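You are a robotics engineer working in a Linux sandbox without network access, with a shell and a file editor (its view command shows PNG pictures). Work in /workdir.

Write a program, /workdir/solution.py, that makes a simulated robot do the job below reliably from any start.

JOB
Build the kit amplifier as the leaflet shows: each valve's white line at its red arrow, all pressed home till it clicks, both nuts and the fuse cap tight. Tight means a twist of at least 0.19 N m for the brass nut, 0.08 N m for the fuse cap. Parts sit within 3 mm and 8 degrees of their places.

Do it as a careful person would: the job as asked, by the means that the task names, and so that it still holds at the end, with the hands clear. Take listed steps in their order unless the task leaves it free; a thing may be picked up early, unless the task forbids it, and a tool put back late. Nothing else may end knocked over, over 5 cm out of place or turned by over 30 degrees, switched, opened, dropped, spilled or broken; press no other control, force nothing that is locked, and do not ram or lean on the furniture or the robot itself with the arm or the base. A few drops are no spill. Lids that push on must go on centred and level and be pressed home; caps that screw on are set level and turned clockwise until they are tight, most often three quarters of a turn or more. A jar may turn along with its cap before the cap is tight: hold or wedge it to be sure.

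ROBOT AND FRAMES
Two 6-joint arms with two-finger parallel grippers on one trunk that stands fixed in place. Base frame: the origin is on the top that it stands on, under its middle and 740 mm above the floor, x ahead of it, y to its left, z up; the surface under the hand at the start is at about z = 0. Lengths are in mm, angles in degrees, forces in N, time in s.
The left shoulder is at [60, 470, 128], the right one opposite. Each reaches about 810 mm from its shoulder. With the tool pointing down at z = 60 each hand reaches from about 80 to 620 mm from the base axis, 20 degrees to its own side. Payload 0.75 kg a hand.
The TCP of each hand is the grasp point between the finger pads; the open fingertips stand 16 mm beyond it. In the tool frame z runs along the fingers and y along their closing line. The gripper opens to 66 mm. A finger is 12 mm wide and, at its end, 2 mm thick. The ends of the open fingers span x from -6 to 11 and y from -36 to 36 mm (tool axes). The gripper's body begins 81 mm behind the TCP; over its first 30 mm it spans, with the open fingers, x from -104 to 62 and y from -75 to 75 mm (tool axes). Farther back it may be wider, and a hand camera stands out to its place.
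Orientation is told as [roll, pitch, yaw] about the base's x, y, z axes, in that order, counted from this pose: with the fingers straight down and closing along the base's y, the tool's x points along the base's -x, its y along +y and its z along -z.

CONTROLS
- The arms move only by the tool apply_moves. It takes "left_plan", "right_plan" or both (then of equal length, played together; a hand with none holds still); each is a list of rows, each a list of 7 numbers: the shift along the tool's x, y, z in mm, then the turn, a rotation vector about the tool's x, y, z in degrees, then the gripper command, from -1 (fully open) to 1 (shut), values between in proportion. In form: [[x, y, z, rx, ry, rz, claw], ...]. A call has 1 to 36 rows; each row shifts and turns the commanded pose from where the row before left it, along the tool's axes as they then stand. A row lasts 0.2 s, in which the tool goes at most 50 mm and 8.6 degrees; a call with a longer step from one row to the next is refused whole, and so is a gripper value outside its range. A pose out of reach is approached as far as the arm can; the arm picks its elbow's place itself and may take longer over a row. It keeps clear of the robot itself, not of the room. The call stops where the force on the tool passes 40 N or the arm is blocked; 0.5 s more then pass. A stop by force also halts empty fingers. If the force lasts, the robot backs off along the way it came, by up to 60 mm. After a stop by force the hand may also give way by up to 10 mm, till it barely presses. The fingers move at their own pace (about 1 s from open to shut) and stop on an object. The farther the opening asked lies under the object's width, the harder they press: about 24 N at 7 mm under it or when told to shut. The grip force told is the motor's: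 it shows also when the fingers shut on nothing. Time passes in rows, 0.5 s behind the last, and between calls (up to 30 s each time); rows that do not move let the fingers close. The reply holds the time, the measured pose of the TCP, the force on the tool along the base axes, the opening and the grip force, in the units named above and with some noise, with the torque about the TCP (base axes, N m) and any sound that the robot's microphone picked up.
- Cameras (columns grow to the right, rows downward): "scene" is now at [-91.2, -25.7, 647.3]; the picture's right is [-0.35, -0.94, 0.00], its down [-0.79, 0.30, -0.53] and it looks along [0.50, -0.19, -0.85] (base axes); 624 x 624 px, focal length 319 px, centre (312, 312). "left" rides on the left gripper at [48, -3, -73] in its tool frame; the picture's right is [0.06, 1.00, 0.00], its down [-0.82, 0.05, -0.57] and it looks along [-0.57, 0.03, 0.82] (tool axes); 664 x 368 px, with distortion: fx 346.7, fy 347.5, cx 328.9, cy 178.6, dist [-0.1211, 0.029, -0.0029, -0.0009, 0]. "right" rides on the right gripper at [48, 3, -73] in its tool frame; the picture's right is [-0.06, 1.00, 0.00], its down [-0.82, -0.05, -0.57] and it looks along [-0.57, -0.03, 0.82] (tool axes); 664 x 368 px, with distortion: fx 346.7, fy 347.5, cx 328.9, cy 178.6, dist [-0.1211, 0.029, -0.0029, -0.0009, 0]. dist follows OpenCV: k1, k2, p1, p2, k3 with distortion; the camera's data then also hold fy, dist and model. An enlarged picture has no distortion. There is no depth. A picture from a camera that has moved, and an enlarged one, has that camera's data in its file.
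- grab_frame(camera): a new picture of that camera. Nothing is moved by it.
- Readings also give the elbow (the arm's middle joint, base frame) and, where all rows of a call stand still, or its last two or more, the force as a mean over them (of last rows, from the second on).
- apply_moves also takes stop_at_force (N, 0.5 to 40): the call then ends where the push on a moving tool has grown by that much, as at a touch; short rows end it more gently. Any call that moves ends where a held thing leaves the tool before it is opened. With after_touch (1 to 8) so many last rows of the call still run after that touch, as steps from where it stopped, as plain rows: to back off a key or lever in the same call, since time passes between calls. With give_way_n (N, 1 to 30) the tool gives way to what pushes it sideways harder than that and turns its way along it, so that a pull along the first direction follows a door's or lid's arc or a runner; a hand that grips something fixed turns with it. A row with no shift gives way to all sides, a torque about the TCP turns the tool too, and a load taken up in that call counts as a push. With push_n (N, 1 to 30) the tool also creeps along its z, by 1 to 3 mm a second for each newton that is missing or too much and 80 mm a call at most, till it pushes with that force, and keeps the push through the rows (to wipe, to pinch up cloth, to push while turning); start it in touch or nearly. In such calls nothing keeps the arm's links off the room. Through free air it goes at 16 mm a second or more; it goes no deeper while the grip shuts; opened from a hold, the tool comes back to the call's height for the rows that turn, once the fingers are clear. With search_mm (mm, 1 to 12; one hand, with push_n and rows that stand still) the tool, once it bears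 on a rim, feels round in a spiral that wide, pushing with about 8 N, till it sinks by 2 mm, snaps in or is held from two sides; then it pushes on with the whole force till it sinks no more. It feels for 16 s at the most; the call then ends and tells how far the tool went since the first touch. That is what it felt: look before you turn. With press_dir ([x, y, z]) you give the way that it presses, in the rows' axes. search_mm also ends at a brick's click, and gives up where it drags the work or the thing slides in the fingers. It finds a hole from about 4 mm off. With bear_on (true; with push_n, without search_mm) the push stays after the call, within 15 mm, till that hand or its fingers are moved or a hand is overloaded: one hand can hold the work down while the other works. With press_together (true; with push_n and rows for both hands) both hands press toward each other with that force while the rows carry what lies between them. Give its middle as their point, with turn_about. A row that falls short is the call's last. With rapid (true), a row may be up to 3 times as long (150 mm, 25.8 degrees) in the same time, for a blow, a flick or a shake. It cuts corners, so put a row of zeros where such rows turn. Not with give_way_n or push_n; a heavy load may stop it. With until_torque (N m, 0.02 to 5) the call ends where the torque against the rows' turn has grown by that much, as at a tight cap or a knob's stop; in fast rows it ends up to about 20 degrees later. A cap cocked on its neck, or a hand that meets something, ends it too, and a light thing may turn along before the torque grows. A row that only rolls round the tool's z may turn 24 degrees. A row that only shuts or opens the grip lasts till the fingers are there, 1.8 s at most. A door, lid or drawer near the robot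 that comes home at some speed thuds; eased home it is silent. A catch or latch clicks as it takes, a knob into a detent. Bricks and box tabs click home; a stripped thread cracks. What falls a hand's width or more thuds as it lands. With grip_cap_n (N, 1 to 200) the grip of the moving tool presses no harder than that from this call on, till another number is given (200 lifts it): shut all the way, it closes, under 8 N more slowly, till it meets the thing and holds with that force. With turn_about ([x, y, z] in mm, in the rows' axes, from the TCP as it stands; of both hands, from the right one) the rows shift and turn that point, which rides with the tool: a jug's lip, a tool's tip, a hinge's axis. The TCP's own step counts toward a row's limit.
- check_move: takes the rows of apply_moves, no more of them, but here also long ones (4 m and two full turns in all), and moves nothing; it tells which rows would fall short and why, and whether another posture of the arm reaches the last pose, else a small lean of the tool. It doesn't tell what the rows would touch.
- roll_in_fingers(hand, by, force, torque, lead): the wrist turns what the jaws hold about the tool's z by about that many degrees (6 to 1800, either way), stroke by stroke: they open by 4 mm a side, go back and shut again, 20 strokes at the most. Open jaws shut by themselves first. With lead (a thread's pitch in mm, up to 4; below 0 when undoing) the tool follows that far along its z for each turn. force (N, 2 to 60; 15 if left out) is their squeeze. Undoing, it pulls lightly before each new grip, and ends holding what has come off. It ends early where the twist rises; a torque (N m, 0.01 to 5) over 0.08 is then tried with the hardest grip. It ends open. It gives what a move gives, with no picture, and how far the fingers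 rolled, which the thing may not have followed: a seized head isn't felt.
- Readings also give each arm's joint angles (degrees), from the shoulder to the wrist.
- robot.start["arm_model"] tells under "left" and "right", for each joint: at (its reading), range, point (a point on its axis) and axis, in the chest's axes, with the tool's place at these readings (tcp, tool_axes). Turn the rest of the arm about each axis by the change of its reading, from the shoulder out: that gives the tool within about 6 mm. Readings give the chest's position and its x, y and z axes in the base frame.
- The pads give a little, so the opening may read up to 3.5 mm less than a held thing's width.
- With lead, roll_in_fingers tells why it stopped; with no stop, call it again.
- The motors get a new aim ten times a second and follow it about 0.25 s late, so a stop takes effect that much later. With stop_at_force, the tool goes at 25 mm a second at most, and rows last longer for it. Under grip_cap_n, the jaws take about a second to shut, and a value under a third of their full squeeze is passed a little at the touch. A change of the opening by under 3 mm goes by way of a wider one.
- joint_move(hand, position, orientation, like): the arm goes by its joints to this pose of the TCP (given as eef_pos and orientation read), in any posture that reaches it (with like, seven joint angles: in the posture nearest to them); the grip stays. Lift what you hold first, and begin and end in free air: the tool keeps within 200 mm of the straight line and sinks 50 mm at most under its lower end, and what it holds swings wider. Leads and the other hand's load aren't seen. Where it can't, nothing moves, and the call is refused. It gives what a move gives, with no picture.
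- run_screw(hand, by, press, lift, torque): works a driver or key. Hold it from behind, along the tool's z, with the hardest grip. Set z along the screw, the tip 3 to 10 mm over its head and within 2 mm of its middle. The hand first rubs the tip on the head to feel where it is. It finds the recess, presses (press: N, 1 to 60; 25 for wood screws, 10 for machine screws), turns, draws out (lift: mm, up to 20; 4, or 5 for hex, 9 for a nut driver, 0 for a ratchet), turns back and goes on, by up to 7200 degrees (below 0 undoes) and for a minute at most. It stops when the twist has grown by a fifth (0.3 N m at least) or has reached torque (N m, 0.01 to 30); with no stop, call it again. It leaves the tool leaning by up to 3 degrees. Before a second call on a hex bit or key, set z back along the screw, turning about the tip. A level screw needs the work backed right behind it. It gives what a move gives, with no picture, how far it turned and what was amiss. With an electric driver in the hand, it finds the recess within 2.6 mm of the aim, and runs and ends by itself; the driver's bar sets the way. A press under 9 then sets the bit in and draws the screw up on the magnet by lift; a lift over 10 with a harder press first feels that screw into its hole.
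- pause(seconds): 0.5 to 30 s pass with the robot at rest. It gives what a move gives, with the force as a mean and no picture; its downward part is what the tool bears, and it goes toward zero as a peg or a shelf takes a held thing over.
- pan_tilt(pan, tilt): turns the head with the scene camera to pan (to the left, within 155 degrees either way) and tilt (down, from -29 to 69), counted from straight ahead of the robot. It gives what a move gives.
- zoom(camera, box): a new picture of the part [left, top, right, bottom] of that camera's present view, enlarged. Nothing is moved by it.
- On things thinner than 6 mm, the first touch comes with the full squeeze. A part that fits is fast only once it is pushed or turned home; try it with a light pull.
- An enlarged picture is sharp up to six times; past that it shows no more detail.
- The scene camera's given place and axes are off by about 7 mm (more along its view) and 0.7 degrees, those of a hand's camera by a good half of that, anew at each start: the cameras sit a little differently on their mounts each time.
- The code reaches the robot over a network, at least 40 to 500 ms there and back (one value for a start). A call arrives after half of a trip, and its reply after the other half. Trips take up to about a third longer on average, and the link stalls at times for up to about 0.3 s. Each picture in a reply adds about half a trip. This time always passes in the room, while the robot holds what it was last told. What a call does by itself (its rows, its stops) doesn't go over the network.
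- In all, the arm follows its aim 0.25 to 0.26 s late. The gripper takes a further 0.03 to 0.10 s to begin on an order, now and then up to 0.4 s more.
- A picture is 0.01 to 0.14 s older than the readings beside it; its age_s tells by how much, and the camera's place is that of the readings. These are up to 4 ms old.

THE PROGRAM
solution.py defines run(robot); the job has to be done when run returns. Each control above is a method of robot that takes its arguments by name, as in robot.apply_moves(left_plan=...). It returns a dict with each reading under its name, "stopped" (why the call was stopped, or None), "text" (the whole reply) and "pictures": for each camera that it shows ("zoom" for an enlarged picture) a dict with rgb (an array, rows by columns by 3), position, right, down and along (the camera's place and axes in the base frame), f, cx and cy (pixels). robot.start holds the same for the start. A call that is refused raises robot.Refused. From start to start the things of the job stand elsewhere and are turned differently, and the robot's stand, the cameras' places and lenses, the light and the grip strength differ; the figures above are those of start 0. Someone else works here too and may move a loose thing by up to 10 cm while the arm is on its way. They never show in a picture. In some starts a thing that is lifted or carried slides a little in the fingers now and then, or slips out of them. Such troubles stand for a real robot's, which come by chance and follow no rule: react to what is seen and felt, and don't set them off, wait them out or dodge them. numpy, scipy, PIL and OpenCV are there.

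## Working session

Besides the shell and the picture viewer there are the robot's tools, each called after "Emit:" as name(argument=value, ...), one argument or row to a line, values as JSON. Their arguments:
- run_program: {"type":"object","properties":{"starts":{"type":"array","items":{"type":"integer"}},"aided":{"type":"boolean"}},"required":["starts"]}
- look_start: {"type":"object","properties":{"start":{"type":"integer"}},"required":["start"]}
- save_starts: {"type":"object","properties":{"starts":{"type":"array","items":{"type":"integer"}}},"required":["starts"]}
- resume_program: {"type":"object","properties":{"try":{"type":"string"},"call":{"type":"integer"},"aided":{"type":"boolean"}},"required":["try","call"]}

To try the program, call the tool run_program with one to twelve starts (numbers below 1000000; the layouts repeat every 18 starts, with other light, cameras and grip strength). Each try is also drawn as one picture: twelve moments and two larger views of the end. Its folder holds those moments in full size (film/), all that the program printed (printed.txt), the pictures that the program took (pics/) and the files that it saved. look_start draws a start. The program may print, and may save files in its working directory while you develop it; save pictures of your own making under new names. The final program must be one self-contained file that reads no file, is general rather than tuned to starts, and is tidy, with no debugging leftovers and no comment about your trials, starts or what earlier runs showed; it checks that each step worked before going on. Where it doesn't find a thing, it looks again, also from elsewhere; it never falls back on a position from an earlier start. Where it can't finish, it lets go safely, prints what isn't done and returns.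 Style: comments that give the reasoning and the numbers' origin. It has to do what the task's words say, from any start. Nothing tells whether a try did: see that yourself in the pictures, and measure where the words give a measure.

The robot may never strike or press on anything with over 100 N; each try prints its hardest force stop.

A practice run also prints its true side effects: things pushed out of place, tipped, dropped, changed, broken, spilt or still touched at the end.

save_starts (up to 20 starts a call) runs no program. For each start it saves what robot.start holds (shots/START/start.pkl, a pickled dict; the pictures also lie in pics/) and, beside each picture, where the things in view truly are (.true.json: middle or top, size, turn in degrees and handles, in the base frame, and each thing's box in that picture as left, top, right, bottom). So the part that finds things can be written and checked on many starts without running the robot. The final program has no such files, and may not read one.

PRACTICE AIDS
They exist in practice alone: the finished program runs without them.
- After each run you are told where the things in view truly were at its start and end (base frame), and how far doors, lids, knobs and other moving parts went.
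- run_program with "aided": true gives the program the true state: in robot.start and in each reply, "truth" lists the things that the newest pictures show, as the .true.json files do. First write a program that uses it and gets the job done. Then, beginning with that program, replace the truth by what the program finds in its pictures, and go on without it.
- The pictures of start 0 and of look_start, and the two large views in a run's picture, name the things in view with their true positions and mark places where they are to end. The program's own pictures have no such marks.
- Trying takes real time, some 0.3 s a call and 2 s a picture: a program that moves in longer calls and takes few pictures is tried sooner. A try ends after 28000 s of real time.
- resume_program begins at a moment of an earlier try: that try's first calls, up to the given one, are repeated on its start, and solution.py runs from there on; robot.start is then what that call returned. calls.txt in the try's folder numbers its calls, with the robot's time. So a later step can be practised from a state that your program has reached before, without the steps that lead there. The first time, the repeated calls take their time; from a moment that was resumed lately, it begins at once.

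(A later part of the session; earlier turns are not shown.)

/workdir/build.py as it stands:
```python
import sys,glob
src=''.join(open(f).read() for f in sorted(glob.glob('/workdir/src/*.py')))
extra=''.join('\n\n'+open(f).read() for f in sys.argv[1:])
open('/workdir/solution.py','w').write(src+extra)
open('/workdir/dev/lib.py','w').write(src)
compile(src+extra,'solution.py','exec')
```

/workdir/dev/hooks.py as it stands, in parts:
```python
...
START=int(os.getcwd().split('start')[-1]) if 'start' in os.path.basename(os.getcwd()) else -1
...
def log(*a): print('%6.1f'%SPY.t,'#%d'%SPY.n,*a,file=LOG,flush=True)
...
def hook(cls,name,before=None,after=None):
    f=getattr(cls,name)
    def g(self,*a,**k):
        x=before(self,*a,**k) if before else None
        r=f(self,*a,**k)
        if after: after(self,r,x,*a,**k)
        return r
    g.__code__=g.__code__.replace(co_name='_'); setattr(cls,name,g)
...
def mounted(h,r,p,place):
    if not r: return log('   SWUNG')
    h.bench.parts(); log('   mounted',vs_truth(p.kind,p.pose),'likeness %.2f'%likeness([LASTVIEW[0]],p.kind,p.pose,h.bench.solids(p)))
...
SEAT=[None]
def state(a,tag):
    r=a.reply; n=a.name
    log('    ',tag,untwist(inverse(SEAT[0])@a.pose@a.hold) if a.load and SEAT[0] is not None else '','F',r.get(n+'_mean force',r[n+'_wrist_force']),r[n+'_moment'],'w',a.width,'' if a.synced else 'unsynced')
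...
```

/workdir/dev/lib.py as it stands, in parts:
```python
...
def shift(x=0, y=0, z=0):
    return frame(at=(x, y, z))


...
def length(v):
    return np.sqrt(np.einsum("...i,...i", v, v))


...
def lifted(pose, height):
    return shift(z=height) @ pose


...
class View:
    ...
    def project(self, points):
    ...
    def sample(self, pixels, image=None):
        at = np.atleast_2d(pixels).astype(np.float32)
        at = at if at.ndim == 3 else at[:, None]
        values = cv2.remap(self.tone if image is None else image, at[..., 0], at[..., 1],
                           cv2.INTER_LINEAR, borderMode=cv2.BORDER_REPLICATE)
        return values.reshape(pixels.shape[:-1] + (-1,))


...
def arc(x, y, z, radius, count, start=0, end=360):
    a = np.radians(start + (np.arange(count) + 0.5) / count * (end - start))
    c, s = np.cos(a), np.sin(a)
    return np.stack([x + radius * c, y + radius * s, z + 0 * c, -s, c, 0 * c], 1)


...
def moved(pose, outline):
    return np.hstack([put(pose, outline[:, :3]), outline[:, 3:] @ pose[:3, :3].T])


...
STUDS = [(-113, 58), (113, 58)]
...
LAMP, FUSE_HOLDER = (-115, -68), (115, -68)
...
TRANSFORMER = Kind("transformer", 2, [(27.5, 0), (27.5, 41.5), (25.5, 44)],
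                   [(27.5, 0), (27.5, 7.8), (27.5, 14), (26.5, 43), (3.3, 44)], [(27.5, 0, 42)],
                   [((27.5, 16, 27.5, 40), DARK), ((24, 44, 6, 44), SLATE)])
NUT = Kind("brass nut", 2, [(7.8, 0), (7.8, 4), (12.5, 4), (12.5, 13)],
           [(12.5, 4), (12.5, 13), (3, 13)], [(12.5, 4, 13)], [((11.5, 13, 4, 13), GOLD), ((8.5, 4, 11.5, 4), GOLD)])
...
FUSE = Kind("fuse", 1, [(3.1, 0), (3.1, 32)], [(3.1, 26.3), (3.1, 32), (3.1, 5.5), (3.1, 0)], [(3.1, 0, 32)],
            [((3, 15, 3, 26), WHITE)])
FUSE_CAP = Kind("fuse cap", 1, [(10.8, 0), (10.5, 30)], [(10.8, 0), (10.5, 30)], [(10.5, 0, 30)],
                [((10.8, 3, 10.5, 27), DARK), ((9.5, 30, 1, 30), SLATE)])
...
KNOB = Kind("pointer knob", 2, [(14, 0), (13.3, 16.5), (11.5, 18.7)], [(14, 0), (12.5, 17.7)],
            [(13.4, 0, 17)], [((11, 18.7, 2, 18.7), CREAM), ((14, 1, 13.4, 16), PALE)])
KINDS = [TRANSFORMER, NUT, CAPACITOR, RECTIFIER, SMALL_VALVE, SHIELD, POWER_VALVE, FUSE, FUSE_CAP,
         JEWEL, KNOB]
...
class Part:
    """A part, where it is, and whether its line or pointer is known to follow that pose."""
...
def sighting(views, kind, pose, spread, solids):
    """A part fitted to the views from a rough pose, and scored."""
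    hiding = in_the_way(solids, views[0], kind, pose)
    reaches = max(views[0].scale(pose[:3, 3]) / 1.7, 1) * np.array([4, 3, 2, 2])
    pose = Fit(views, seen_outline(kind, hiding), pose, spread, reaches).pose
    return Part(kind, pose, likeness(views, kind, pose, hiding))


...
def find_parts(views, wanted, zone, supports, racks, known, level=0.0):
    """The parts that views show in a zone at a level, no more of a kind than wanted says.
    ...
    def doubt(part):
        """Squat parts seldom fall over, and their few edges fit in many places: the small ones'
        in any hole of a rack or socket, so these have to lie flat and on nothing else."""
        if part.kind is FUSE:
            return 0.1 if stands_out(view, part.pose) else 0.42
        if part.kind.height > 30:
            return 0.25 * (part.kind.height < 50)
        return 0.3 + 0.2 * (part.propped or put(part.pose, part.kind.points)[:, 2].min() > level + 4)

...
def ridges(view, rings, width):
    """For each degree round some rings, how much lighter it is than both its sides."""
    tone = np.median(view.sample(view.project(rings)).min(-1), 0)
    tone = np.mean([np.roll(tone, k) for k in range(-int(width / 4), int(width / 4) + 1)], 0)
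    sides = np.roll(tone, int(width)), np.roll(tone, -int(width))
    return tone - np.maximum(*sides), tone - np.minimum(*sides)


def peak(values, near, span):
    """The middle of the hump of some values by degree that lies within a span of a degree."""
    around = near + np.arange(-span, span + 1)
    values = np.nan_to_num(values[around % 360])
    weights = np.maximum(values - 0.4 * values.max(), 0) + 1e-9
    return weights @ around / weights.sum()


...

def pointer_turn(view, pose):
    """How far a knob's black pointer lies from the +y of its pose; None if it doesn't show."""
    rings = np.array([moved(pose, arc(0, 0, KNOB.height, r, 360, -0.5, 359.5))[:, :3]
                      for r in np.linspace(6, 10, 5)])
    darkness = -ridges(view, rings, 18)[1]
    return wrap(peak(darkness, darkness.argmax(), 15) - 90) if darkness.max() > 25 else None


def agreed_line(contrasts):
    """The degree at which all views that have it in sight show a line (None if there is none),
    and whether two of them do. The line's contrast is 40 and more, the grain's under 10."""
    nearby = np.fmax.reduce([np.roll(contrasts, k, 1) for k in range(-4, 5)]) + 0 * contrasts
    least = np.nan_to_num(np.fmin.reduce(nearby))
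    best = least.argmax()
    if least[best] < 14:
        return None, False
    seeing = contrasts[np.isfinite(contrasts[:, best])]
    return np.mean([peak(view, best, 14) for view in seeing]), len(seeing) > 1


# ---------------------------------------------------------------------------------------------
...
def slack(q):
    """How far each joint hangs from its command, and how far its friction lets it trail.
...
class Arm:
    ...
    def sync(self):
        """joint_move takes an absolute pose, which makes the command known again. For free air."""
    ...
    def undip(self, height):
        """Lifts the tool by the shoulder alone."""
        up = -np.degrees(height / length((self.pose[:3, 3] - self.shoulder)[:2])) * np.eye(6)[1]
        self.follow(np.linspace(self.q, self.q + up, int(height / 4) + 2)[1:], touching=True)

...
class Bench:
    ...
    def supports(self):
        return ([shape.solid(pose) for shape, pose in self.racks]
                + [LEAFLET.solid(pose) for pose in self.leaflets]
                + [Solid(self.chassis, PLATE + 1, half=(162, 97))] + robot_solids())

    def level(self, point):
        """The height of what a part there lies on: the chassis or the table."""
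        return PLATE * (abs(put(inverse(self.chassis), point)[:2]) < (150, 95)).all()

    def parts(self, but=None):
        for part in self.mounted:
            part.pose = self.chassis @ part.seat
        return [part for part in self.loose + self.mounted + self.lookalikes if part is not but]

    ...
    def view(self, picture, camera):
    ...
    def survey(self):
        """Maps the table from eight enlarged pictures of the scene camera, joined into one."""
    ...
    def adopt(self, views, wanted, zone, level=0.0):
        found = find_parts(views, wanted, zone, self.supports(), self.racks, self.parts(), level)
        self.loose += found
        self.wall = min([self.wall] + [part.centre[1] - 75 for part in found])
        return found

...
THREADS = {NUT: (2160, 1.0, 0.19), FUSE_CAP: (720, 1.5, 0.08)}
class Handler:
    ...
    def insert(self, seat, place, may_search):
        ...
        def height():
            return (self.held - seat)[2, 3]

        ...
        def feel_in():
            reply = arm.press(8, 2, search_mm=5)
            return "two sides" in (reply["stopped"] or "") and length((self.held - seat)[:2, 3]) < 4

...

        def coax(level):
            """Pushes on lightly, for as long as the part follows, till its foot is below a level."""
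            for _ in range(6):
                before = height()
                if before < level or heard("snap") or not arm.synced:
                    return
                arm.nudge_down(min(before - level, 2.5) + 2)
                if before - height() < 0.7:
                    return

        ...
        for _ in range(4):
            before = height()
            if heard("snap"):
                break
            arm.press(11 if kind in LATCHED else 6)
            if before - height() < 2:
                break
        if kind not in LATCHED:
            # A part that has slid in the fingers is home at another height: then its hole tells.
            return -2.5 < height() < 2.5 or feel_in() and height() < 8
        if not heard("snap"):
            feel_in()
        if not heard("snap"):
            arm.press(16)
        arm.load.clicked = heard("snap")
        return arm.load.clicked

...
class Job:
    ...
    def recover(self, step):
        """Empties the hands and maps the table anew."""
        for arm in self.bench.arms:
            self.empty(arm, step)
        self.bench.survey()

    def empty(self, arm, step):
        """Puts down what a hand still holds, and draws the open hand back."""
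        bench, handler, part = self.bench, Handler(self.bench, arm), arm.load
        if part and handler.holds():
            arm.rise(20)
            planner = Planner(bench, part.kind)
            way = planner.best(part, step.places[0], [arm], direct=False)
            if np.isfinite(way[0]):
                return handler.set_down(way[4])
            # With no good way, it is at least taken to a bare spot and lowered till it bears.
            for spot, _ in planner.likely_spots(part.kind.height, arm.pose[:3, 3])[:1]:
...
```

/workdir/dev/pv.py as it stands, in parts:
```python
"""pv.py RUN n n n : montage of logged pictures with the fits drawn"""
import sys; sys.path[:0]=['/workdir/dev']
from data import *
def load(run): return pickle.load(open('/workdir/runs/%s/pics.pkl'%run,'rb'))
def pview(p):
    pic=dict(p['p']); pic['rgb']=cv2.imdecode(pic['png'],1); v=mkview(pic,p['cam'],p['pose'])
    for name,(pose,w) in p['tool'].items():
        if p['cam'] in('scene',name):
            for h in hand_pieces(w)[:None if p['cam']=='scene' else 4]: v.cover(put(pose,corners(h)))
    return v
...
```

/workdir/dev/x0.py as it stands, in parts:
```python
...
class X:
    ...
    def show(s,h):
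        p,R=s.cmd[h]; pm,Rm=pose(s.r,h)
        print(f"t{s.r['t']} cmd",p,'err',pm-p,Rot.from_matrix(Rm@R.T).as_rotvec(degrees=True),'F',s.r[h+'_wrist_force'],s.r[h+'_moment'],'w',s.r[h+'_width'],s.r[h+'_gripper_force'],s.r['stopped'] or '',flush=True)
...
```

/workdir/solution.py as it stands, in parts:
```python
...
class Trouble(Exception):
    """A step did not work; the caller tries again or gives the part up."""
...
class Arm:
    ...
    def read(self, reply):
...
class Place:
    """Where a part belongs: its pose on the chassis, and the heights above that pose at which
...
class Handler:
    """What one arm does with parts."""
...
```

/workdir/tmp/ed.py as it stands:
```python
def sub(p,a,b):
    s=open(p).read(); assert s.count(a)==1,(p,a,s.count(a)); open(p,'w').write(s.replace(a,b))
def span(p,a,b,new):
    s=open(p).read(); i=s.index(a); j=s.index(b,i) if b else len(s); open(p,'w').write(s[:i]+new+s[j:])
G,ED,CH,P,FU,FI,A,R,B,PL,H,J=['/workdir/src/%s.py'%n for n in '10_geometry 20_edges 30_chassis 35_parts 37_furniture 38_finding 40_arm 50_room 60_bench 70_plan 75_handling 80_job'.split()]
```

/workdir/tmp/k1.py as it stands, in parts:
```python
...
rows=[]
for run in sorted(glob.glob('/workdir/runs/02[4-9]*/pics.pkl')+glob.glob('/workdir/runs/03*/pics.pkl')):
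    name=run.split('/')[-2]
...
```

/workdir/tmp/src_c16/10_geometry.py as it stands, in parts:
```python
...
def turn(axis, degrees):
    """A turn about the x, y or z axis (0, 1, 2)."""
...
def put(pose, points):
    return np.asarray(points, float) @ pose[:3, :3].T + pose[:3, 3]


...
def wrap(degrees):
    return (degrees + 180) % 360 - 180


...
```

```bash
cd /workdir/tmp; cat > e161.py <<'E'
from ed import *
span(FI,'def pointer_turn','def agreed_line','''def pointer_turn(view, pose):
    """How far a knob's black pointer lies from the +y of its pose; None if it doesn't show.

    Where it lies on the knob tells that only roughly, as 0.4 mm there are 3 degrees. The way that
    the bar itself runs tells it to a degree.
    """
    rings = np.array([moved(pose, arc(0, 0, KNOB.height, r, 360, -0.5, 359.5))[:, :3]
                      for r in np.linspace(6, 10, 5)])
    darkness = -ridges(view, rings, 18)[1]
    if darkness.max() < 25:
        return None
    rough = wrap(peak(darkness, darkness.argmax(), 15) - 90)
    x, y = np.meshgrid(np.linspace(-2.5, 2.5, 51), np.linspace(3.5, 10, 14))
    strip = put(pose @ turn(2, rough), np.stack([x, y, 0 * x + KNOB.height], -1))
    tone = view.sample(view.project(strip)).min(-1)
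    ink = np.clip((np.median(tone) - tone) / (np.median(tone) - tone.min() + 1), 0.3, 0.7) - 0.2999
    return rough - np.degrees(np.polyfit(y[:, 0], (ink * x).sum(1) / ink.sum(1), 1)[0])


''')
sub(FI,'''        return 0.3 + 0.2 * (part.propped or put(part.pose, part.kind.points)[:, 2].min() > level + 4)''',
'''        return 0.3 + 0.2 * (part.propped or abs(put(part.pose, part.kind.points)[:, 2].min() - level) > 4)''')
sub(B,'''        found = find_parts(views, wanted, zone, self.supports(), self.racks, self.parts(), level)
        self.loose += found''','''        found = find_parts(views, wanted, zone, self.supports(), self.racks, self.parts(), level)
        found = [part for part in found if self.level(part.centre) >= level]
        self.loose += found''')
sub(H,'''        def coax(level):''','''        def caught():
            """A thread holds against a light pull from its very start."""
            arm.sync()
            before, pull = height(), arm.give + 3
            arm.undip(pull)
            return height() - before < pull / 2

        def coax(level):''')
sub(H,'''            # A part that has slid in the fingers is home at another height: then its hole tells.
            return -2.5 < height() < 2.5 or feel_in() and height() < 8
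''','''            # A part that has slid in the fingers is home at another height: then its hole tells.
            # Only the fuse can go on down beside its holder at nearly the right place.
            home = -(2.5 if kind is FUSE else 5) < height() < 2.5 or feel_in() and height() < 8
            return home or kind in THREADS and caught()
''')
E
python3 e161.py; cd ..; python3 build.py; grep -n "def sample" -A14 src/10_geometry.py; sed -n '/PICK fuse cap/,$p' runs/031_start191/log.txt | cut -c1-190 | head -60
```

```text
1267.7 #786 PICK fuse cap left at [347.2 413.8  15. ] lean 0 tilt 12 open 39.0 score 0.53
1278.3 #789    look locate 0.32 moved(tool) [-2.2  9.2  0.5] turn 0.0 w 39.2 no truth
1278.3 #789 TROUBLE the fuse cap is not where it was seen ['locate', 'pick', 'deliver', 'advance', 'noisy']
1278.3 #789 RECOVER
1278.3 #789 SURVEY
1281.9 #792    chassis scene sup 0.77 hits 188 [ 0.1  0.2 -0.   0.  -0.   0. ]  () 
1281.9 #800    missing [] racks 3 leaflets 2 fallen [] min score 0.53
1281.9 #800 PICK fuse cap left at [347.2 413.8  15. ] lean 0 tilt 12 open 39.0 score 0.53
1288.1 #802    look locate 0.32 moved(tool) [-2.6  9.3  0.5] turn 0.0 w 39.2 no truth
1288.1 #802 TROUBLE the fuse cap is not where it was seen ['locate', 'pick', 'deliver', 'advance', 'noisy']
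1288.1 #802 RECOVER
1288.1 #802 SURVEY
1291.5 #805    chassis scene sup 0.77 hits 188 [ 0.1  0.   0.1  0.  -0.  -0. ]  () 
1291.5 #813    missing ['fuse cap'] racks 3 leaflets 2 fallen [] min score 0.85
1291.5 #813 SEARCH fuse cap
1306.0 #817     permits True r 135 z 23 lean 25
1306.0 #818     permits True r 131 z 35 lean 25
1306.0 #819       [check_move] right hand would fall short: row 10 (row 10: the arm would meet the robot's body; short by 6.0 mm and 0.0 degrees; another posture of the arm reaches the last 
1306.0 #819     permits False r 134 z 23 lean 25
1306.0 #820       [check_move] right hand would fall short: row 10 (row 10: the arm would meet the robot's body; short by 3.0 mm and 0.0 degrees; another posture of the arm reaches the last 
1306.0 #820     permits False r 134 z 33 lean 25
1306.0 #821     permits True r 134 z 33 lean 25
1306.0 #822     permits True r 135 z 33 lean 25
1306.0 #822 PICK fuse cap right at [ 132.8 -573.8   15. ] lean 0 tilt 25 open 30.0 score 0.74
1314.8 #824    look locate 0.76 moved(tool) [ 0.1  1.3 -0. ] turn 0.0 w 29.8 true-mine [-1.3  1.3  0.1] yaw 28 tilt 0 z [0.0, 30.0]
1322.6 #830 MOUNT fuse cap [115. -68.]
1330.1 #832    look check_hold 0.73 moved(tool) [-0.8 -0.2 -0.3] turn 0.9 w 21.0 true-mine [ 0.6 -0.3  1.8] yaw 27 tilt 0 z [99.0, 129.0]
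1330.1 #832    hold [-0.5 -0.2 -0.2  0.1 -0.9 -0. ] true-mine [ 0.6 -0.3  1.8] yaw 27 tilt 0 z [99.0, 129.0]
1330.1 #833    chassis right sup 0.74 hits 34 [-0.3 -0.3  0.   0.   0.   0.2]  (False,) False
1335.5 #836      dip(3) -5.8 miss [ 0.2 -0.3] [-0.2 -1.5 17.2 -0.6  0.2 -0.2] F [-1.2, -1.8, -2.0] [0.08, -0.02, 0.03] w 20.9 
1341.6 #840      dip(4) -2.7 miss [0.1 0.2] [ 0.4 -0.7  2.3 -0.8  0.2  0.2] F [-1.9, -2.8, -1.1] [0.15, -0.08, 0.0] w 20.9 
1343.2 #841      lower -2 [ 0.3 -0.1 -1.4 -0.  -0.1 -0.2] F [3.1, 3.5, 0.2] [-0.06, -0.03, -0.01] w 20.9 
1345.0 #842      press 6  [ 0.4 -0.1 -2.7  0.4  0.2 -0.2] F [0.71, 0.05, 6.1] [-0.25, 0.2, 0.02] w 20.9 unsynced
1361.8 #843       [apply_moves] the right tool went since the first touch: [-0.8, -0.4, -1.3]
1361.8 #843      press 8 {'search_mm': 5} [ 0.5  1.1 -3.4  2.4 -0.6 -5.1] F [2.7, -0.88, 10.05] [-0.09, 0.11, -0.22] w 20.9 unsynced
1361.8 #843    inserted False ['snap', 'snap', 'snap'] tool lean 27
1364.5 #844      lower 33  F [3.5, 3.6, -17.8] [0.22, -0.32, -0.12] w 20.8 unsynced
1365.3 #846    look check_hold 0.79 moved(tool) [ 0.5 -0.   0. ] turn 0.4 w 20.9 true-mine [-1.4  2.3  0.9] yaw 19 tilt 2 z [67.0, 98.0]
1365.3 #846    hold [ 0.4  0.   0.   0.   0.4 -0. ] true-mine [-1.4  2.3  0.9] yaw 19 tilt 2 z [67.0, 98.0]
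1365.3 #847    chassis right sup 0.71 hits 37 [-2.1 -0.8  0.6 -0.  -0.  -0.2]  (False,) False
1371.8 #851       [apply_moves] stopped in row 3 (right hand): the force on the tool passed its limit at 40 N (the readings are from after the stop)
1371.8 #851 TROUBLE stopped in row 3 (right hand): the force on the tool passed its limit at 40 N (the readings are from after the stop); the commanded pose is now the measured one ['follow'
1371.8 #851 RECOVER
1373.6 #852 SET DOWN [  45. -215.    0.]
1376.6 #854       [apply_moves] stopped in row 5 (right hand): the held thing left the tool
1376.6 #854 TROUBLE stopped in row 5 (right hand): the held thing left the tool; the commanded pose is now the measured one ['follow', 'travel', 'approach', 'set_down', 'empty']
1376.6 #854 RECOVER
1380.3 #857 SURVEY
1384.4 #860    chassis scene sup 0.66 hits 123 [-7.5 -9.3 -0.   0.  -0.  -4.5]  () 
1384.4 #868    missing ['fuse cap'] racks 3 leaflets 2 fallen [] min score 0.85
1384.4 #868 SEARCH fuse cap
1448.3 #895 PICK fuse cap left at [298.9  86.7  39.4] lean 83 tilt 25 open 39.0 score 0.79
1457.8 #897    look locate 0.16 moved(tool) [-22.2  10.7  22.1] turn 0.4 w 38.8 true-mine [ -8.9 -85.7  37.9] yaw -103 tilt 0 z [63.0, 93.0]
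1457.8 #899 TROUBLE the fuse cap is not where it was seen ['locate', 'pick', 'deliver', 'advance', 'noisy']
1457.8 #899 RECOVER
1457.8 #899 SURVEY
1465.3 #902    chassis scene sup 0.77 hits 178 [-0.   0.  -0.1  0.  -0.  -0. ]  () 
1465.3 #910    missing ['fuse cap'] racks 3 leaflets 2 fallen [] min score 0.85
1465.3 #910 SEARCH fuse cap
1551.5 #941 PICK fuse cap left at [ 69.1 -36.6  34.2] lean 92 tilt 45 open 39.0 score 0.84
```

```bash
cd /workdir; cat > tmp/k2.py <<'E'
import sys,glob; sys.path[:0]=['/workdir/dev','/workdir/tmp']
from pv import *
res={}
for run in sorted(glob.glob('/workdir/runs/02[5-9]*/pics.pkl')+glob.glob('/workdir/runs/03*/pics.pkl')):
    name=run.split('/')[-2]
    P=load(name)
    for p in P:
        if p['cam']=='scene' and (p['tag'] in('survey',) or p is P[-1]):
            v=pview(p); parts=[(Part(KINDS[k],pose),m) for k,pose,m in p['parts']]
            for kind,ats,z in((NUT,STUDS,99.8),(FUSE_CAP,[FUSE_HOLDER],63)):
                for at in ats:
                    seat=p['chassis']@shift(*at,z)
                    if kind is NUT and not any(q.kind is TRANSFORMER and m and length((q.pose-seat)[:2,3])<5 for q,m in parts): continue
                    solids=[q.solid for q,m in parts if m and q.kind is not kind]
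                    t=[t for t in p['truth'] if t['name']==kind.name and length((t['centre']-put(seat,kind.middle)))<12]
                    there=bool(t) or any(q.kind is kind and m and length((q.pose-seat)[:2,3])<5 for q,m in parts)
                    s=max(sighting([v],kind,lifted(seat,dz),(1,1,1,.01,.01,.01),solids).score for dz in(0,-3,-6))
                    res.setdefault((kind.name,there,p['tag']),[]).append((round(s,2),name,p['n']))
for k,v in res.items():
    v.sort(); print(k,len(v),v[:3],v[len(v)//2][0],v[-3:])
E
python3 tmp/k2.py | sed 's/np.float64//g'
```

```text
('fuse cap', False, 'survey') 153 [(np.float32(-0.28), '026_start155', 937), (np.float32(-0.28), '031_start191', 813), (np.float32(-0.2), '027_start173', 39)] -0.0 [((0.32), '031_start185', 75), ((0.33), '026_start161', 39), ((0.33), '027_start162', 39)]
('brass nut', True, 'survey') 121 [(np.float32(0.38), '026_start144', 1704), (np.float32(0.39), '026_start144', 517), (np.float32(0.4), '026_start144', 576)] 0.79 [((0.87), '025_start142', 853), ((0.87), '025_start142', 867), ((0.87), '025_start142', 882)]
('fuse cap', True, 'survey') 22 [((0.41), '025_start126', 944), ((0.42), '025_start126', 958), ((0.42), '025_start126', 972)] 0.67 [((0.86), '031_start191', 1038), ((0.86), '031_start191', 1085), ((0.86), '031_start191', 1128)]
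('brass nut', True, 'run') 48 [(np.float32(0.39), '026_start146', 1507), (np.float32(0.39), '026_start146', 1507), (np.float32(0.39), '026_start152', 1087)] 0.72 [((0.85), '025_start127', 980), ((0.85), '025_start142', 1118), ((0.86), '025_start142', 1118)]
('fuse cap', True, 'run') 27 [((0.5), '025_start126', 1061), ((0.52), '030_start173', 177), ((0.59), '026_start161', 1232)] 0.8 [((0.84), '031_start174', 1257), ((0.85), '026_start156', 1248), ((0.85), '031_start191', 1166)]
('fuse cap', False, 'run') 14 [(np.float32(-0.33), '026_start155', 940), (np.float32(-0.25), '027_start143', 99), (np.float32(-0.17), '027_start155', 751)] -0.0 [((0.19), '030_start144', 198), ((0.26), '027_start144', 154), ((0.36), '027_start162', 185)]
('brass nut', False, 'survey') 11 [(np.float32(-0.36), '031_start185', 75), (np.float32(-0.3), '025_start142', 104), (np.float32(-0.29), '031_start174', 323)] -0.26 [(np.float32(-0.24), '025_start139', 86), (np.float32(-0.23), '025_start142', 104), (np.float32(-0.18), '025_start141', 81)]
('brass nut', False, 'run') 6 [(np.float32(-0.32), '027_start143', 99), (np.float32(-0.3), '027_start146', 108), (np.float32(-0.27), '027_start162', 185)] -0.25 [(np.float32(-0.25), '027_start146', 108), (np.float32(-0.24), '027_start162', 185), (np.float32(-0.15), '027_start143', 99)]
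```

```bash
cd /workdir/tmp; cat > e162.py <<'E'
from ed import *
sub(J,'''        """Empties the hands and maps the table anew."""
        for arm in self.bench.arms:
            self.empty(arm, step)
        self.bench.survey()
''','''        """Empties the hands and maps the table anew."""
        bench = self.bench
        for arm in bench.arms:
            self.empty(arm, step)
        bench.survey()
        for place in step.places * (step.kind in THREADS):
            # A lost part may have stayed behind on its thread. The bare thread scores under 0.4.
            part = sighting([bench.mosaic], step.kind, bench.chassis @ place.seat,
                            (1, 1, 1, 0.01, 0.01, 0.01), bench.solids())
            if part.score > 0.5 and not any(map(part.overlaps, bench.loose)):
                part.place, part.seat = place, place.seat
                bench.mounted.append(part)
                step.places.remove(place)
                step.slack.append(part)
''')
E
python3 e162.py; cd ..; cat dev/only_drop2.py; cat dev/sl.sh; cat src/70_plan.py
```

```text
ONLY={155:[7,8],173:[7,8],137:[7,8],119:[7,8],171:[10],144:[9,10],160:[7,8],150:[9,10]}
DROP={171:[(KNOB,40),(KNOB,-35)],144:[(JEWEL,35),(KNOB,55)],160:[(FUSE_CAP,30),(FUSE_CAP,-25)],150:[(JEWEL,None),(KNOB,None)],119:[(FUSE_CAP,None)]}
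_mount=Handler.mount
def dropping(h,place):
    if DROP.get(START) and place.kind is DROP[START][0][0]:
        tilt=DROP[START].pop(0)[1]; b,a=h.bench,h.arm
        if tilt is None: T=shift(*(put(b.chassis,np.array([-70,-45,105.]))-a.pose[:3,3]))@a.pose
        else:
            spot=Planner(b,place.kind).likely_spots(40,a.pose[:3,3],(a,inverse(a.hold)[None,None]))[0][0]
            T=pointing_down(spot[:3,3]+90*EZ,heading(spot[:3,3]-a.shoulder)+40*(START%3-1),tilt)
        try: b.travel(a,T)
        except Trouble: pass
        a.jaws(45); a.jaws(0); log('DROPPED at',a.pose[:3,3])
    return _mount(h,place)
Handler.mount=dropping
#!/bin/bash
# sl.sh RUN FROM TO : log lines by call number
awk -v a=$2 -v b=$3 '{n=substr($2,2)+0} n>=a && n<=b' /workdir/runs/$1/log.txt | grep -vE "chassis (left|right|scene) sup 0.[5-9]" | sed -E 's/ +/ /g; s/moved\(tool\)/mv/; s/true-mine/tm/; s/^ ?[0-9.]+ //; s/\[apply_moves\] //; s/the (left|right) tool went since the first touch/went/; s/stopped in row [0-9]+ \((left|right) hand\)://' | cut -c1-${4:-150}


# ---------------------------------------------------------------------------------------------
# Choosing hands, grasps and ways. Costs are rough measures of risk: 1 is worth avoiding.
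# ---------------------------------------------------------------------------------------------

# Where the pads meet a part: the height on its axis, and how far beyond the TCP that lies. The
# second grip is for where the first has no room. The rectifier rolls on its bulge, so it is
# taken by its straight top.
GRIPS = {TRANSFORMER: [(21, 6), (23, 11)], NUT: [(9, 11), (10, 12.5)],
         CAPACITOR: [(41, 5), (38, 11)], RECTIFIER: [(88, 11), (63, 11)],
         SMALL_VALVE: [(38, 6), (36, 11)], SHIELD: [(38, 6), (36, 11)],
         POWER_VALVE: [(57, 5), (57, 11)], FUSE: [(24, 12), (19, 20.7)],
         FUSE_CAP: [(22, 10), (24, 12)], JEWEL: [(7.5, 12), (8, 13.5)], KNOB: [(11, 10), (12, 12)]}
KEYED = (*BASES, KNOB)
# Setting a part down on the way and taking it up again; laying it out in the open before that.
DETOUR, LAYING_OUT = 3.0, 17.0


def girth(kind, grasp):
    """The part's width between the pads, whose ends lie about 10 mm beyond the TCP."""
    height = grasp[..., 2, 3] + 10 * grasp[..., 2, 2]
    return 2 * np.interp(height[..., None] + (-5, 0, 5), *kind.profile.T[::-1]).max(-1)


def shallow(kind, tilt):
    """How far beyond the TCP a lying part's axis is if the fingertips' lower corner, 7 mm from
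    their middle, keeps 1.2 mm over the table; 13.5 mm at least."""
    tilt = np.radians(abs(tilt))
    return max(16.5 + (1.2 + 7 * abs(np.cos(tilt)) - kind.radius) / np.sin(tilt), 13.5)


def standoff(kind, grasp):
    """How far back along the tool the fingertips are well clear of a part (35 mm at least)."""
    depths = (grasp[..., :3, 2] @ kind.points.T).min(-1) - (grasp[..., :3, 2] * grasp[..., :3, 3]).sum(-1)
    return np.maximum(26.5 - depths, 35)


def backed(tools, distances):
    tools = np.array(tools)
    tools[..., :3, 3] -= np.asarray(distances)[..., None] * tools[..., :3, 2]
    return tools


def lift_off(arm, tool):
    """Where a hand goes with a part just gripped: up, and outward if it is beside the arm's base."""
    outward = (tool[:3, 3] - arm.shoulder) * (1, 1, 0)
    return shift(*12 * unit(outward) * (length(outward) < 165)) @ lifted(tool, 25)


def cheapest(costs):
    return np.unravel_index(costs.argmin(), costs.shape)


class Place:
    """Where a part belongs: its pose on the chassis, and the heights above that pose at which
    its foot meets a rim on the way down."""

    def __init__(self, kind, at, foot, rims):
        self.kind, self.seat, self.rims = kind, shift(*at, foot), [rim - foot for rim in rims]


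class Planner:
    """Weighs the ways to bring parts of one kind to their places.

    A table holds a cost for each grasp: a row for each grip and tilt, a column for each azimuth
    about the part's axis. A grasp is the tool's pose in the part's frame.
    """

    def __init__(self, bench, kind):
        self.bench, self.kind, self.tables, self.free_spots = bench, kind, {}, None
        rows = [(*grip, tilt, 0, (0.4 + 1.6 * (kind is RECTIFIER)) * k) for k, grip in enumerate(GRIPS[kind])
                for tilt in (0, 12, -12, 25, -25, 45, -45, 60, -60)]
        self.usual = len(rows)
        # A fallen part, or one close by an arm's base, may leave room only for the very
        # fingertips, at one of its ends or with the edge of the pads. One that stands on its head
        # is taken at a slant, to be laid flat.
        rows += [(share * kind.height, shallow(kind, tilt), sign * tilt, 0, 1 + 4 * abs(share - 0.55))
                 for share in (0.25, 0.42, 0.6, 0.85) for sign in (1, -1)
                 for tilt in (45, 60, 75, 90, 135)[:4 + (kind in FLAT_TOPPED)]]
        rows += [(height, 12, tilt, aside, 2.5) for height in (GRIPS[kind][1][0], 0.45 * kind.height)
                 for tilt in (12, -12, 25, -25) for aside in (-3.5, 3.5)]
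        self.all_grasps = SPINS @ np.array([shift(z=height) @ turn(1, tilt) @ TOOL_DOWN @ shift(aside, 0, -depth)
                                            for height, depth, tilt, aside, _ in rows])[:, None]
        self.grasps, self.awkward = self.all_grasps[:self.usual], np.array(rows)[:, 4:]
        # Held level, a part swings about pads that are far from its middle.
        self.overhang = abs(np.array(rows)[:, :1] - kind.height / 2) / 20

    def table(self, arm, pose, grasps, rise, but=None, fine=False):
        """The cost of each grasp of a part at a pose, and the opening to come and go with.

        The part must be able to rise by so much. Fine work wants a steady, upright hand.
        """
        key = arm.name, pose.tobytes(), grasps.tobytes()
        if key not in self.tables:
            tools, strain = pose @ grasps, self.bench.strain
            leaning = np.degrees(np.arccos(np.clip(-tools[..., 2, 2], -1, 1)))
            costs = (strain(arm, tools) * (1 if fine else 0.5) + (leaning / (15 if fine else 40)) ** 2
                     + 0.3 * strain(arm, lifted(tools, rise))
                     + 0.1 * strain(arm, backed(tools, standoff(self.kind, grasps))))
            costs[leaning > 75] = np.inf
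            openings, girths = np.zeros(costs.shape), girth(self.kind, grasps).round()
            for width in np.unique(girths[np.isfinite(costs)]):
                these = np.isfinite(costs) & (girths == width)
                extra, openings[these] = self.room(tools[these], width, but, not fine)
                costs[these] += extra
            costs += self.bench.whim * self.bench.chance.random(costs.shape)
            gaps = arm.base_gaps(tools, girths + 9)
            openings = np.where(gaps < 20, np.minimum(openings, girths + 9), openings)
            self.spare_base(arm, tools, standoff(self.kind, grasps), gaps, openings, costs)
            self.tables[key] = costs, openings
        return self.tables[key]

    @staticmethod
    def spare_base(arm, tools, standoffs, gaps, openings, costs):
        """Adds to the costs what the robot's guard round the arm's base forbids. Grasps that come
        near that are put to check_move, till the four best are known."""
        def permitted(k):
            # check_move goes by the opening that the fingers have now.
            if not arm.load and abs(arm.width - openings[k]) > 1:
                arm.jaws(openings[k])
            before = backed(tools[k], standoffs[k])
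            return arm.permits(lifted(before, 60), lifted(before, 30), before, tools[k], lift_off(arm, tools[k]))

        costs += np.where(gaps < -9, np.inf, (np.maximum(15 - gaps, 0) / 8) ** 2)
        for barred in arm.barred:
            costs += 8 * ((length(tools[..., :3, 3] - barred[:3, 3]) < 15)
                          & (length(tools[..., :3, 0] - barred[:3, 0]) < 0.45))
        known = 0
        for k in np.argsort(costs, None)[:np.isfinite(costs).sum() * (gaps.min() < 13)]:
            k = np.unravel_index(k, costs.shape)
            if gaps[k] > 13 or known < 4 and permitted(k):
                known += 1
            else:
                costs[k] = np.inf

    def room(self, tools, width, but, on_table):
        """What the things round a hand cost, and how wide its fingers can open."""
        solids = self.bench.obstacles(but)
        gaps = clearances(solids, tools, BODY_POINTS)
        costs, openings = np.full(len(tools), np.inf), np.zeros(len(tools))
        for margin, needed, cost in ((9, 4, 0), (5, 3, 1), (3, 1.5, 3), (2, -1, 10)):
            left = np.flatnonzero(np.isinf(costs) & (gaps > 3))
            if len(left):
                opening = min(width + 2 * margin, OPENING)
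                # Below the fingertips 1 mm is enough: hence the lift.
                fits = left[clearances(solids, lifted(tools[left], needed - 1),
                                       finger_points(opening)) > needed]
                costs[fits], openings[fits] = cost, opening
        if on_table:
            tips = np.array([(x, side * (width / 2 + out), 13, 1)
                             for x in (-5, 5) for side in (-1, 1) for out in (6, 13)])
            tips = (tips @ tools.transpose(0, 2, 1))[..., :3]
            costs += 8 * (self.bench.cluttered(tips) * (tips[..., 2] < 18)).mean(1)
        return costs + (np.maximum(15 - gaps, 0) / 8) ** 2, openings

    def at_place(self, arm, place, grasps, but):
        """The table for mounting a part."""
        pose = self.bench.chassis @ place.seat
        costs, openings = self.table(arm, pose, grasps, place.rims[0] + 10, but, fine=True)
        # The hand's camera looks along the tool's -x, and should have the chassis before it.
        inward = unit(self.bench.chassis[:2, 3] - pose[:2, 3])
        return costs + 0.3 * (1 + (pose @ grasps)[..., :2, 0] @ inward), openings

    def stroke(self, arm, part):
        """For screwing a part down: (cost, first grasp, degrees free to turn clockwise, opening)."""
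        costs, openings = self.table(arm, part.pose, self.grasps, 10, part, fine=True)
        free = (costs < costs.min(1)[:, None] + 3.5) & (self.bench.strain(arm, part.pose @ self.grasps) < 8)
        steps = np.cumprod([np.roll(free, k, 1) for k in range(29)], 0).sum(0) - 1
        costs = costs.min(1)[:, None] + self.awkward[:self.usual] + 25 / np.maximum(steps, 0.1)
        row, column = cheapest(costs)
        passed = (column - np.arange(max(steps[row, column], 0) + 1)) % len(AZIMUTHS)
        return costs[row, column], self.grasps[row, column], 10 * steps[row, column], openings[row, passed].min()

    def prod(self, arm, part):
        """For pressing on a part's top with the fingertips: (cost, tool pose in its frame)."""
        grasps = SPINS @ np.array([shift(z=self.kind.height) @ turn(1, tilt) @ TOOL_DOWN @ shift(z=-16)
                                   for tilt in (0, 12, -12, 25, -25)])[:, None]
        tools = part.pose @ grasps
        costs = (self.table(arm, part.pose, grasps, 18, part, fine=True)[0]
                 + length(tools - arm.pose)[..., :3].sum(-1) / 300 + 0.2 * (1 - tools[..., :3, 0] @ arm.pose[:3, 0]))
        return costs.min(), grasps[cheapest(costs)]

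    def spots(self, radius):
        """Bare places of a radius on the table, and what each costs."""
        bench = self.bench
        spots = table_spots(bench.mosaic, (0, 560, -560, 480), 30)
        gaps = np.min([solid.gap(spots + 5 * EZ) for solid in bench.obstacles()], 0) - radius
        keep = (gaps > 14) & bench.in_sight(bench.mosaic, spots + 25 * EZ)
        keep &= np.all([length((spots - arm.shoulder)[:, :2]) > 210 for arm in bench.arms], 0)
        spots, gaps = spots[keep], gaps[keep]
        around = spots[:, None] + np.vstack([arc(0, 0, 3, r, 12)[:, :3]
                                             for r in (5, radius, radius + 12)])
        return spots, (20 * bench.cluttered(around).mean(1) + (np.maximum(40 - gaps, 0) / 20) ** 2
                       + bench.whim * bench.chance.random(len(spots)))

    def likely_spots(self, radius, target, *uses):
        """The few spots most worth weighing in full, judged by reach alone; a use is an arm and
        its grasps."""
        if self.free_spots is None or self.free_spots[0] != radius:
            self.free_spots = radius, *self.spots(radius)
        _, spots, own = self.free_spots
        places = np.array([shift(*spot) for spot in spots]).reshape(-1, 1, 1, 4, 4)
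        costs, chosen = own + length(spots - target) / 500, []
        for arm, grasps in uses:
            tools = places @ grasps[:, ::3]
            costs = costs + (0.6 * self.bench.strain(arm, lifted(tools, 20))
                             + 3 * (1 + tools[..., 2, 2])).min((1, 2))
        for k in np.argsort(costs)[:np.isfinite(costs).sum()]:
            if len(chosen) < 3 and all(length(spots[k] - spots[j]) > 50 for j in chosen):
                chosen.append(k)
        return [(shift(*spots[k]), own[k]) for k in chosen]

    def laid_out(self, arm):
        """Yields (cost, pose) for laying the held part flat where a better grasp is free."""
        kind, grasp = self.kind, inverse(arm.hold)
        flat = turn(1, 90) @ shift(*-kind.middle) @ min(SPINS, key=lambda spin: (spin @ grasp)[0, 3])
        # A part that is thinner than the fingertips is let go just above the table.
        tips = put(flat @ grasp, finger_points(2 * kind.radius))[:, 2].min()
        flat = SPINS[::3] @ lifted(flat, max(kind.radius, 1.3 - tips))
        for spot, cost in self.likely_spots(kind.height / 2 + 8, arm.pose[:3, 3], (arm, self.grasps[:5])):
            for pose in spot @ flat:
                down = self.table(arm, pose, grasp[None, None], 15, arm.load)[0].min()
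                # Only a grasp that leans well toward the part's top can stand it up.
                up = self.table(arm, pose, self.grasps[14:], 25, arm.load)[0].min()
                yield cost + down + min(up, 30), pose

    def ways(self, part, place, arm, direct):
        """Yields (cost, grasp, opening to take it with, pose to set it down in or None) for an arm.

        If the arm already holds the part, its grasp is given. A part that is round, or whose
        line is yet unknown, can be mounted at any azimuth; else only at the one it was taken at.
        """
        def mounting(costs):
            if self.kind not in KEYED:
                return np.broadcast_to(costs.min(1)[:, None], costs.shape)
            if part.marked:
                return costs
            luck = np.minimum(costs, costs.min() + DETOUR + 1).mean(1)
            return np.broadcast_to(luck[:, None], costs.shape)

        if arm.load is part:
            grasps = (SPINS @ inverse(arm.hold))[None]
            taking, openings = np.where(AZIMUTHS == 0, 0, np.inf)[None], np.zeros((1, 36))
        else:
            at_ease = part.upright and length((part.centre - arm.shoulder)[:2]) > 150
            grasps = self.grasps if at_ease else self.all_grasps
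            taking, openings = self.table(arm, part.pose, grasps, 25, part)
            taking = taking + (self.awkward + self.overhang * (not part.upright))[:len(grasps)]
        if np.isinf(taking).all():
            return
        usable = taking.min(1) < taking.min() + 12
        grasps, taking, openings = grasps[usable], taking[usable], openings[usable]
        if direct:
            costs = taking + mounting(self.at_place(arm, place, grasps, arm.load)[0])
            best = cheapest(costs)
            yield costs[best], grasps[best], openings[best], None
            if costs[best] < taking.min() + DETOUR + 1:
                return
        target = put(self.bench.chassis, place.seat[:3, 3])
        for taker in self.bench.arms:
            later = self.at_place(taker, place, self.grasps, arm.load)[0] + self.awkward[:self.usual]
            if np.isinf(later).all():
                continue
            # By the time it is taken up again its line is known.
            if not (self.kind in KEYED and part.marked):
                later = np.broadcast_to(later.min(1)[:, None], later.shape)
            for spot, cost in self.likely_spots(self.kind.radius, target, (arm, grasps), (taker, self.grasps[:5])):
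                down = self.table(arm, spot, grasps, 15, arm.load)[0]
                up = self.table(taker, spot, self.grasps, 25, arm.load)[0]
                for k, spin in enumerate(SPINS):
                    first = taking + np.roll(down, -k, 1)
                    second = min((np.roll(up, -k, 1) + later).min(), 40)
                    best = cheapest(first)
                    yield DETOUR + cost + first[best] + second, grasps[best], openings[best], spot @ spin

    def best(self, part, place, arms, direct=True):
        """The cheapest way: (cost, arm, grasp, opening, pose to set the part down in or None)."""
        ways = [(way[0], arm, *way[1:]) for arm in arms for way in self.ways(part, place, arm, direct)]
        least = min([way[0] for way in ways], default=np.inf)
        for arm in arms if least > LAYING_OUT and not part.upright else ():
            if arm.load is part:
                ways += [(LAYING_OUT + cost, arm, None, None, pose) for cost, pose in self.laid_out(arm)]
            elif part.laid_out < 2:
                costs, openings = self.table(arm, part.pose, self.all_grasps, 25, part)
                best = cheapest(costs + self.awkward)
                ways.append((LAYING_OUT + costs[best], arm, self.all_grasps[best], openings[best], None))
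        return min(ways, key=lambda way: way[0], default=(np.inf,))

    def choose(self, parts, places):
        """The part and place to do next, with an eye to the pair that is left, and the way."""
        def vacant(place, part):
            needed = put(self.bench.chassis @ place.seat, self.kind.points)
            return all(other.solid.gap(needed).min() > 3 for other in parts if other is not part)

        ways = {(part, place): self.best(part, place, self.bench.arms) if vacant(place, part) else (np.inf,)
                for part in parts for place in places}

        def in_all(pair):
            rest = [way[0] for other, way in ways.items() if not set(other) & set(pair)]
            return ways[pair][0] + 0.9 * min(min(rest, default=0), 30)

        pair = min(ways, key=in_all)
        return *pair, ways[pair]
```

```bash
cd /workdir; cat > dev/only.py <<'E'
ONLY={191:[7,8],180:[7,8,10],181:[7,8,10],184:[0,1],186:[0,1],183:[7,8,10]}
FALSE_HEIGHT={191:1,180:1,184:2}; FALSE_CONFIRM={181:1,186:1}; FREE={183:1}
_insert=Handler.insert
def insert2(h,seat,place,m):
    if place.kind in THREADS and FALSE_HEIGHT.get(START):
        FALSE_HEIGHT[START]-=1; log('FALSE HEIGHT')
        return _insert(h,lifted(seat,7),Place(place.kind,place.seat[:2,3],0,[r-7 for r in place.rims]),m)
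    return _insert(h,seat,place,m)
Handler.insert=insert2
hook(Arm,'undip',after=lambda a,r,x,d:state(a,'undip %.1f'%d))
hook(Arm,'sync',before=lambda a:a.synced,after=lambda a,r,x:state(a,'sync') if not x and SEAT[0] is not None else None)
_confirm=Handler.confirm
def confirm2(h,part,place):
    _confirm(h,part,place)
    if place.kind in THREADS and FALSE_CONFIRM.get(START):
        FALSE_CONFIRM[START]-=1; h.bench.mounted.remove(part); h.bench.lost[part.kind]=part.centre
        raise Trouble('FALSE CONFIRM')
Handler.confirm=confirm2
E
python3 build.py dev/hooks.py dev/only.py; python3 -c "import ast;ast.parse(open('/workdir/solution.py').read())"
```

```text
(no output)
```

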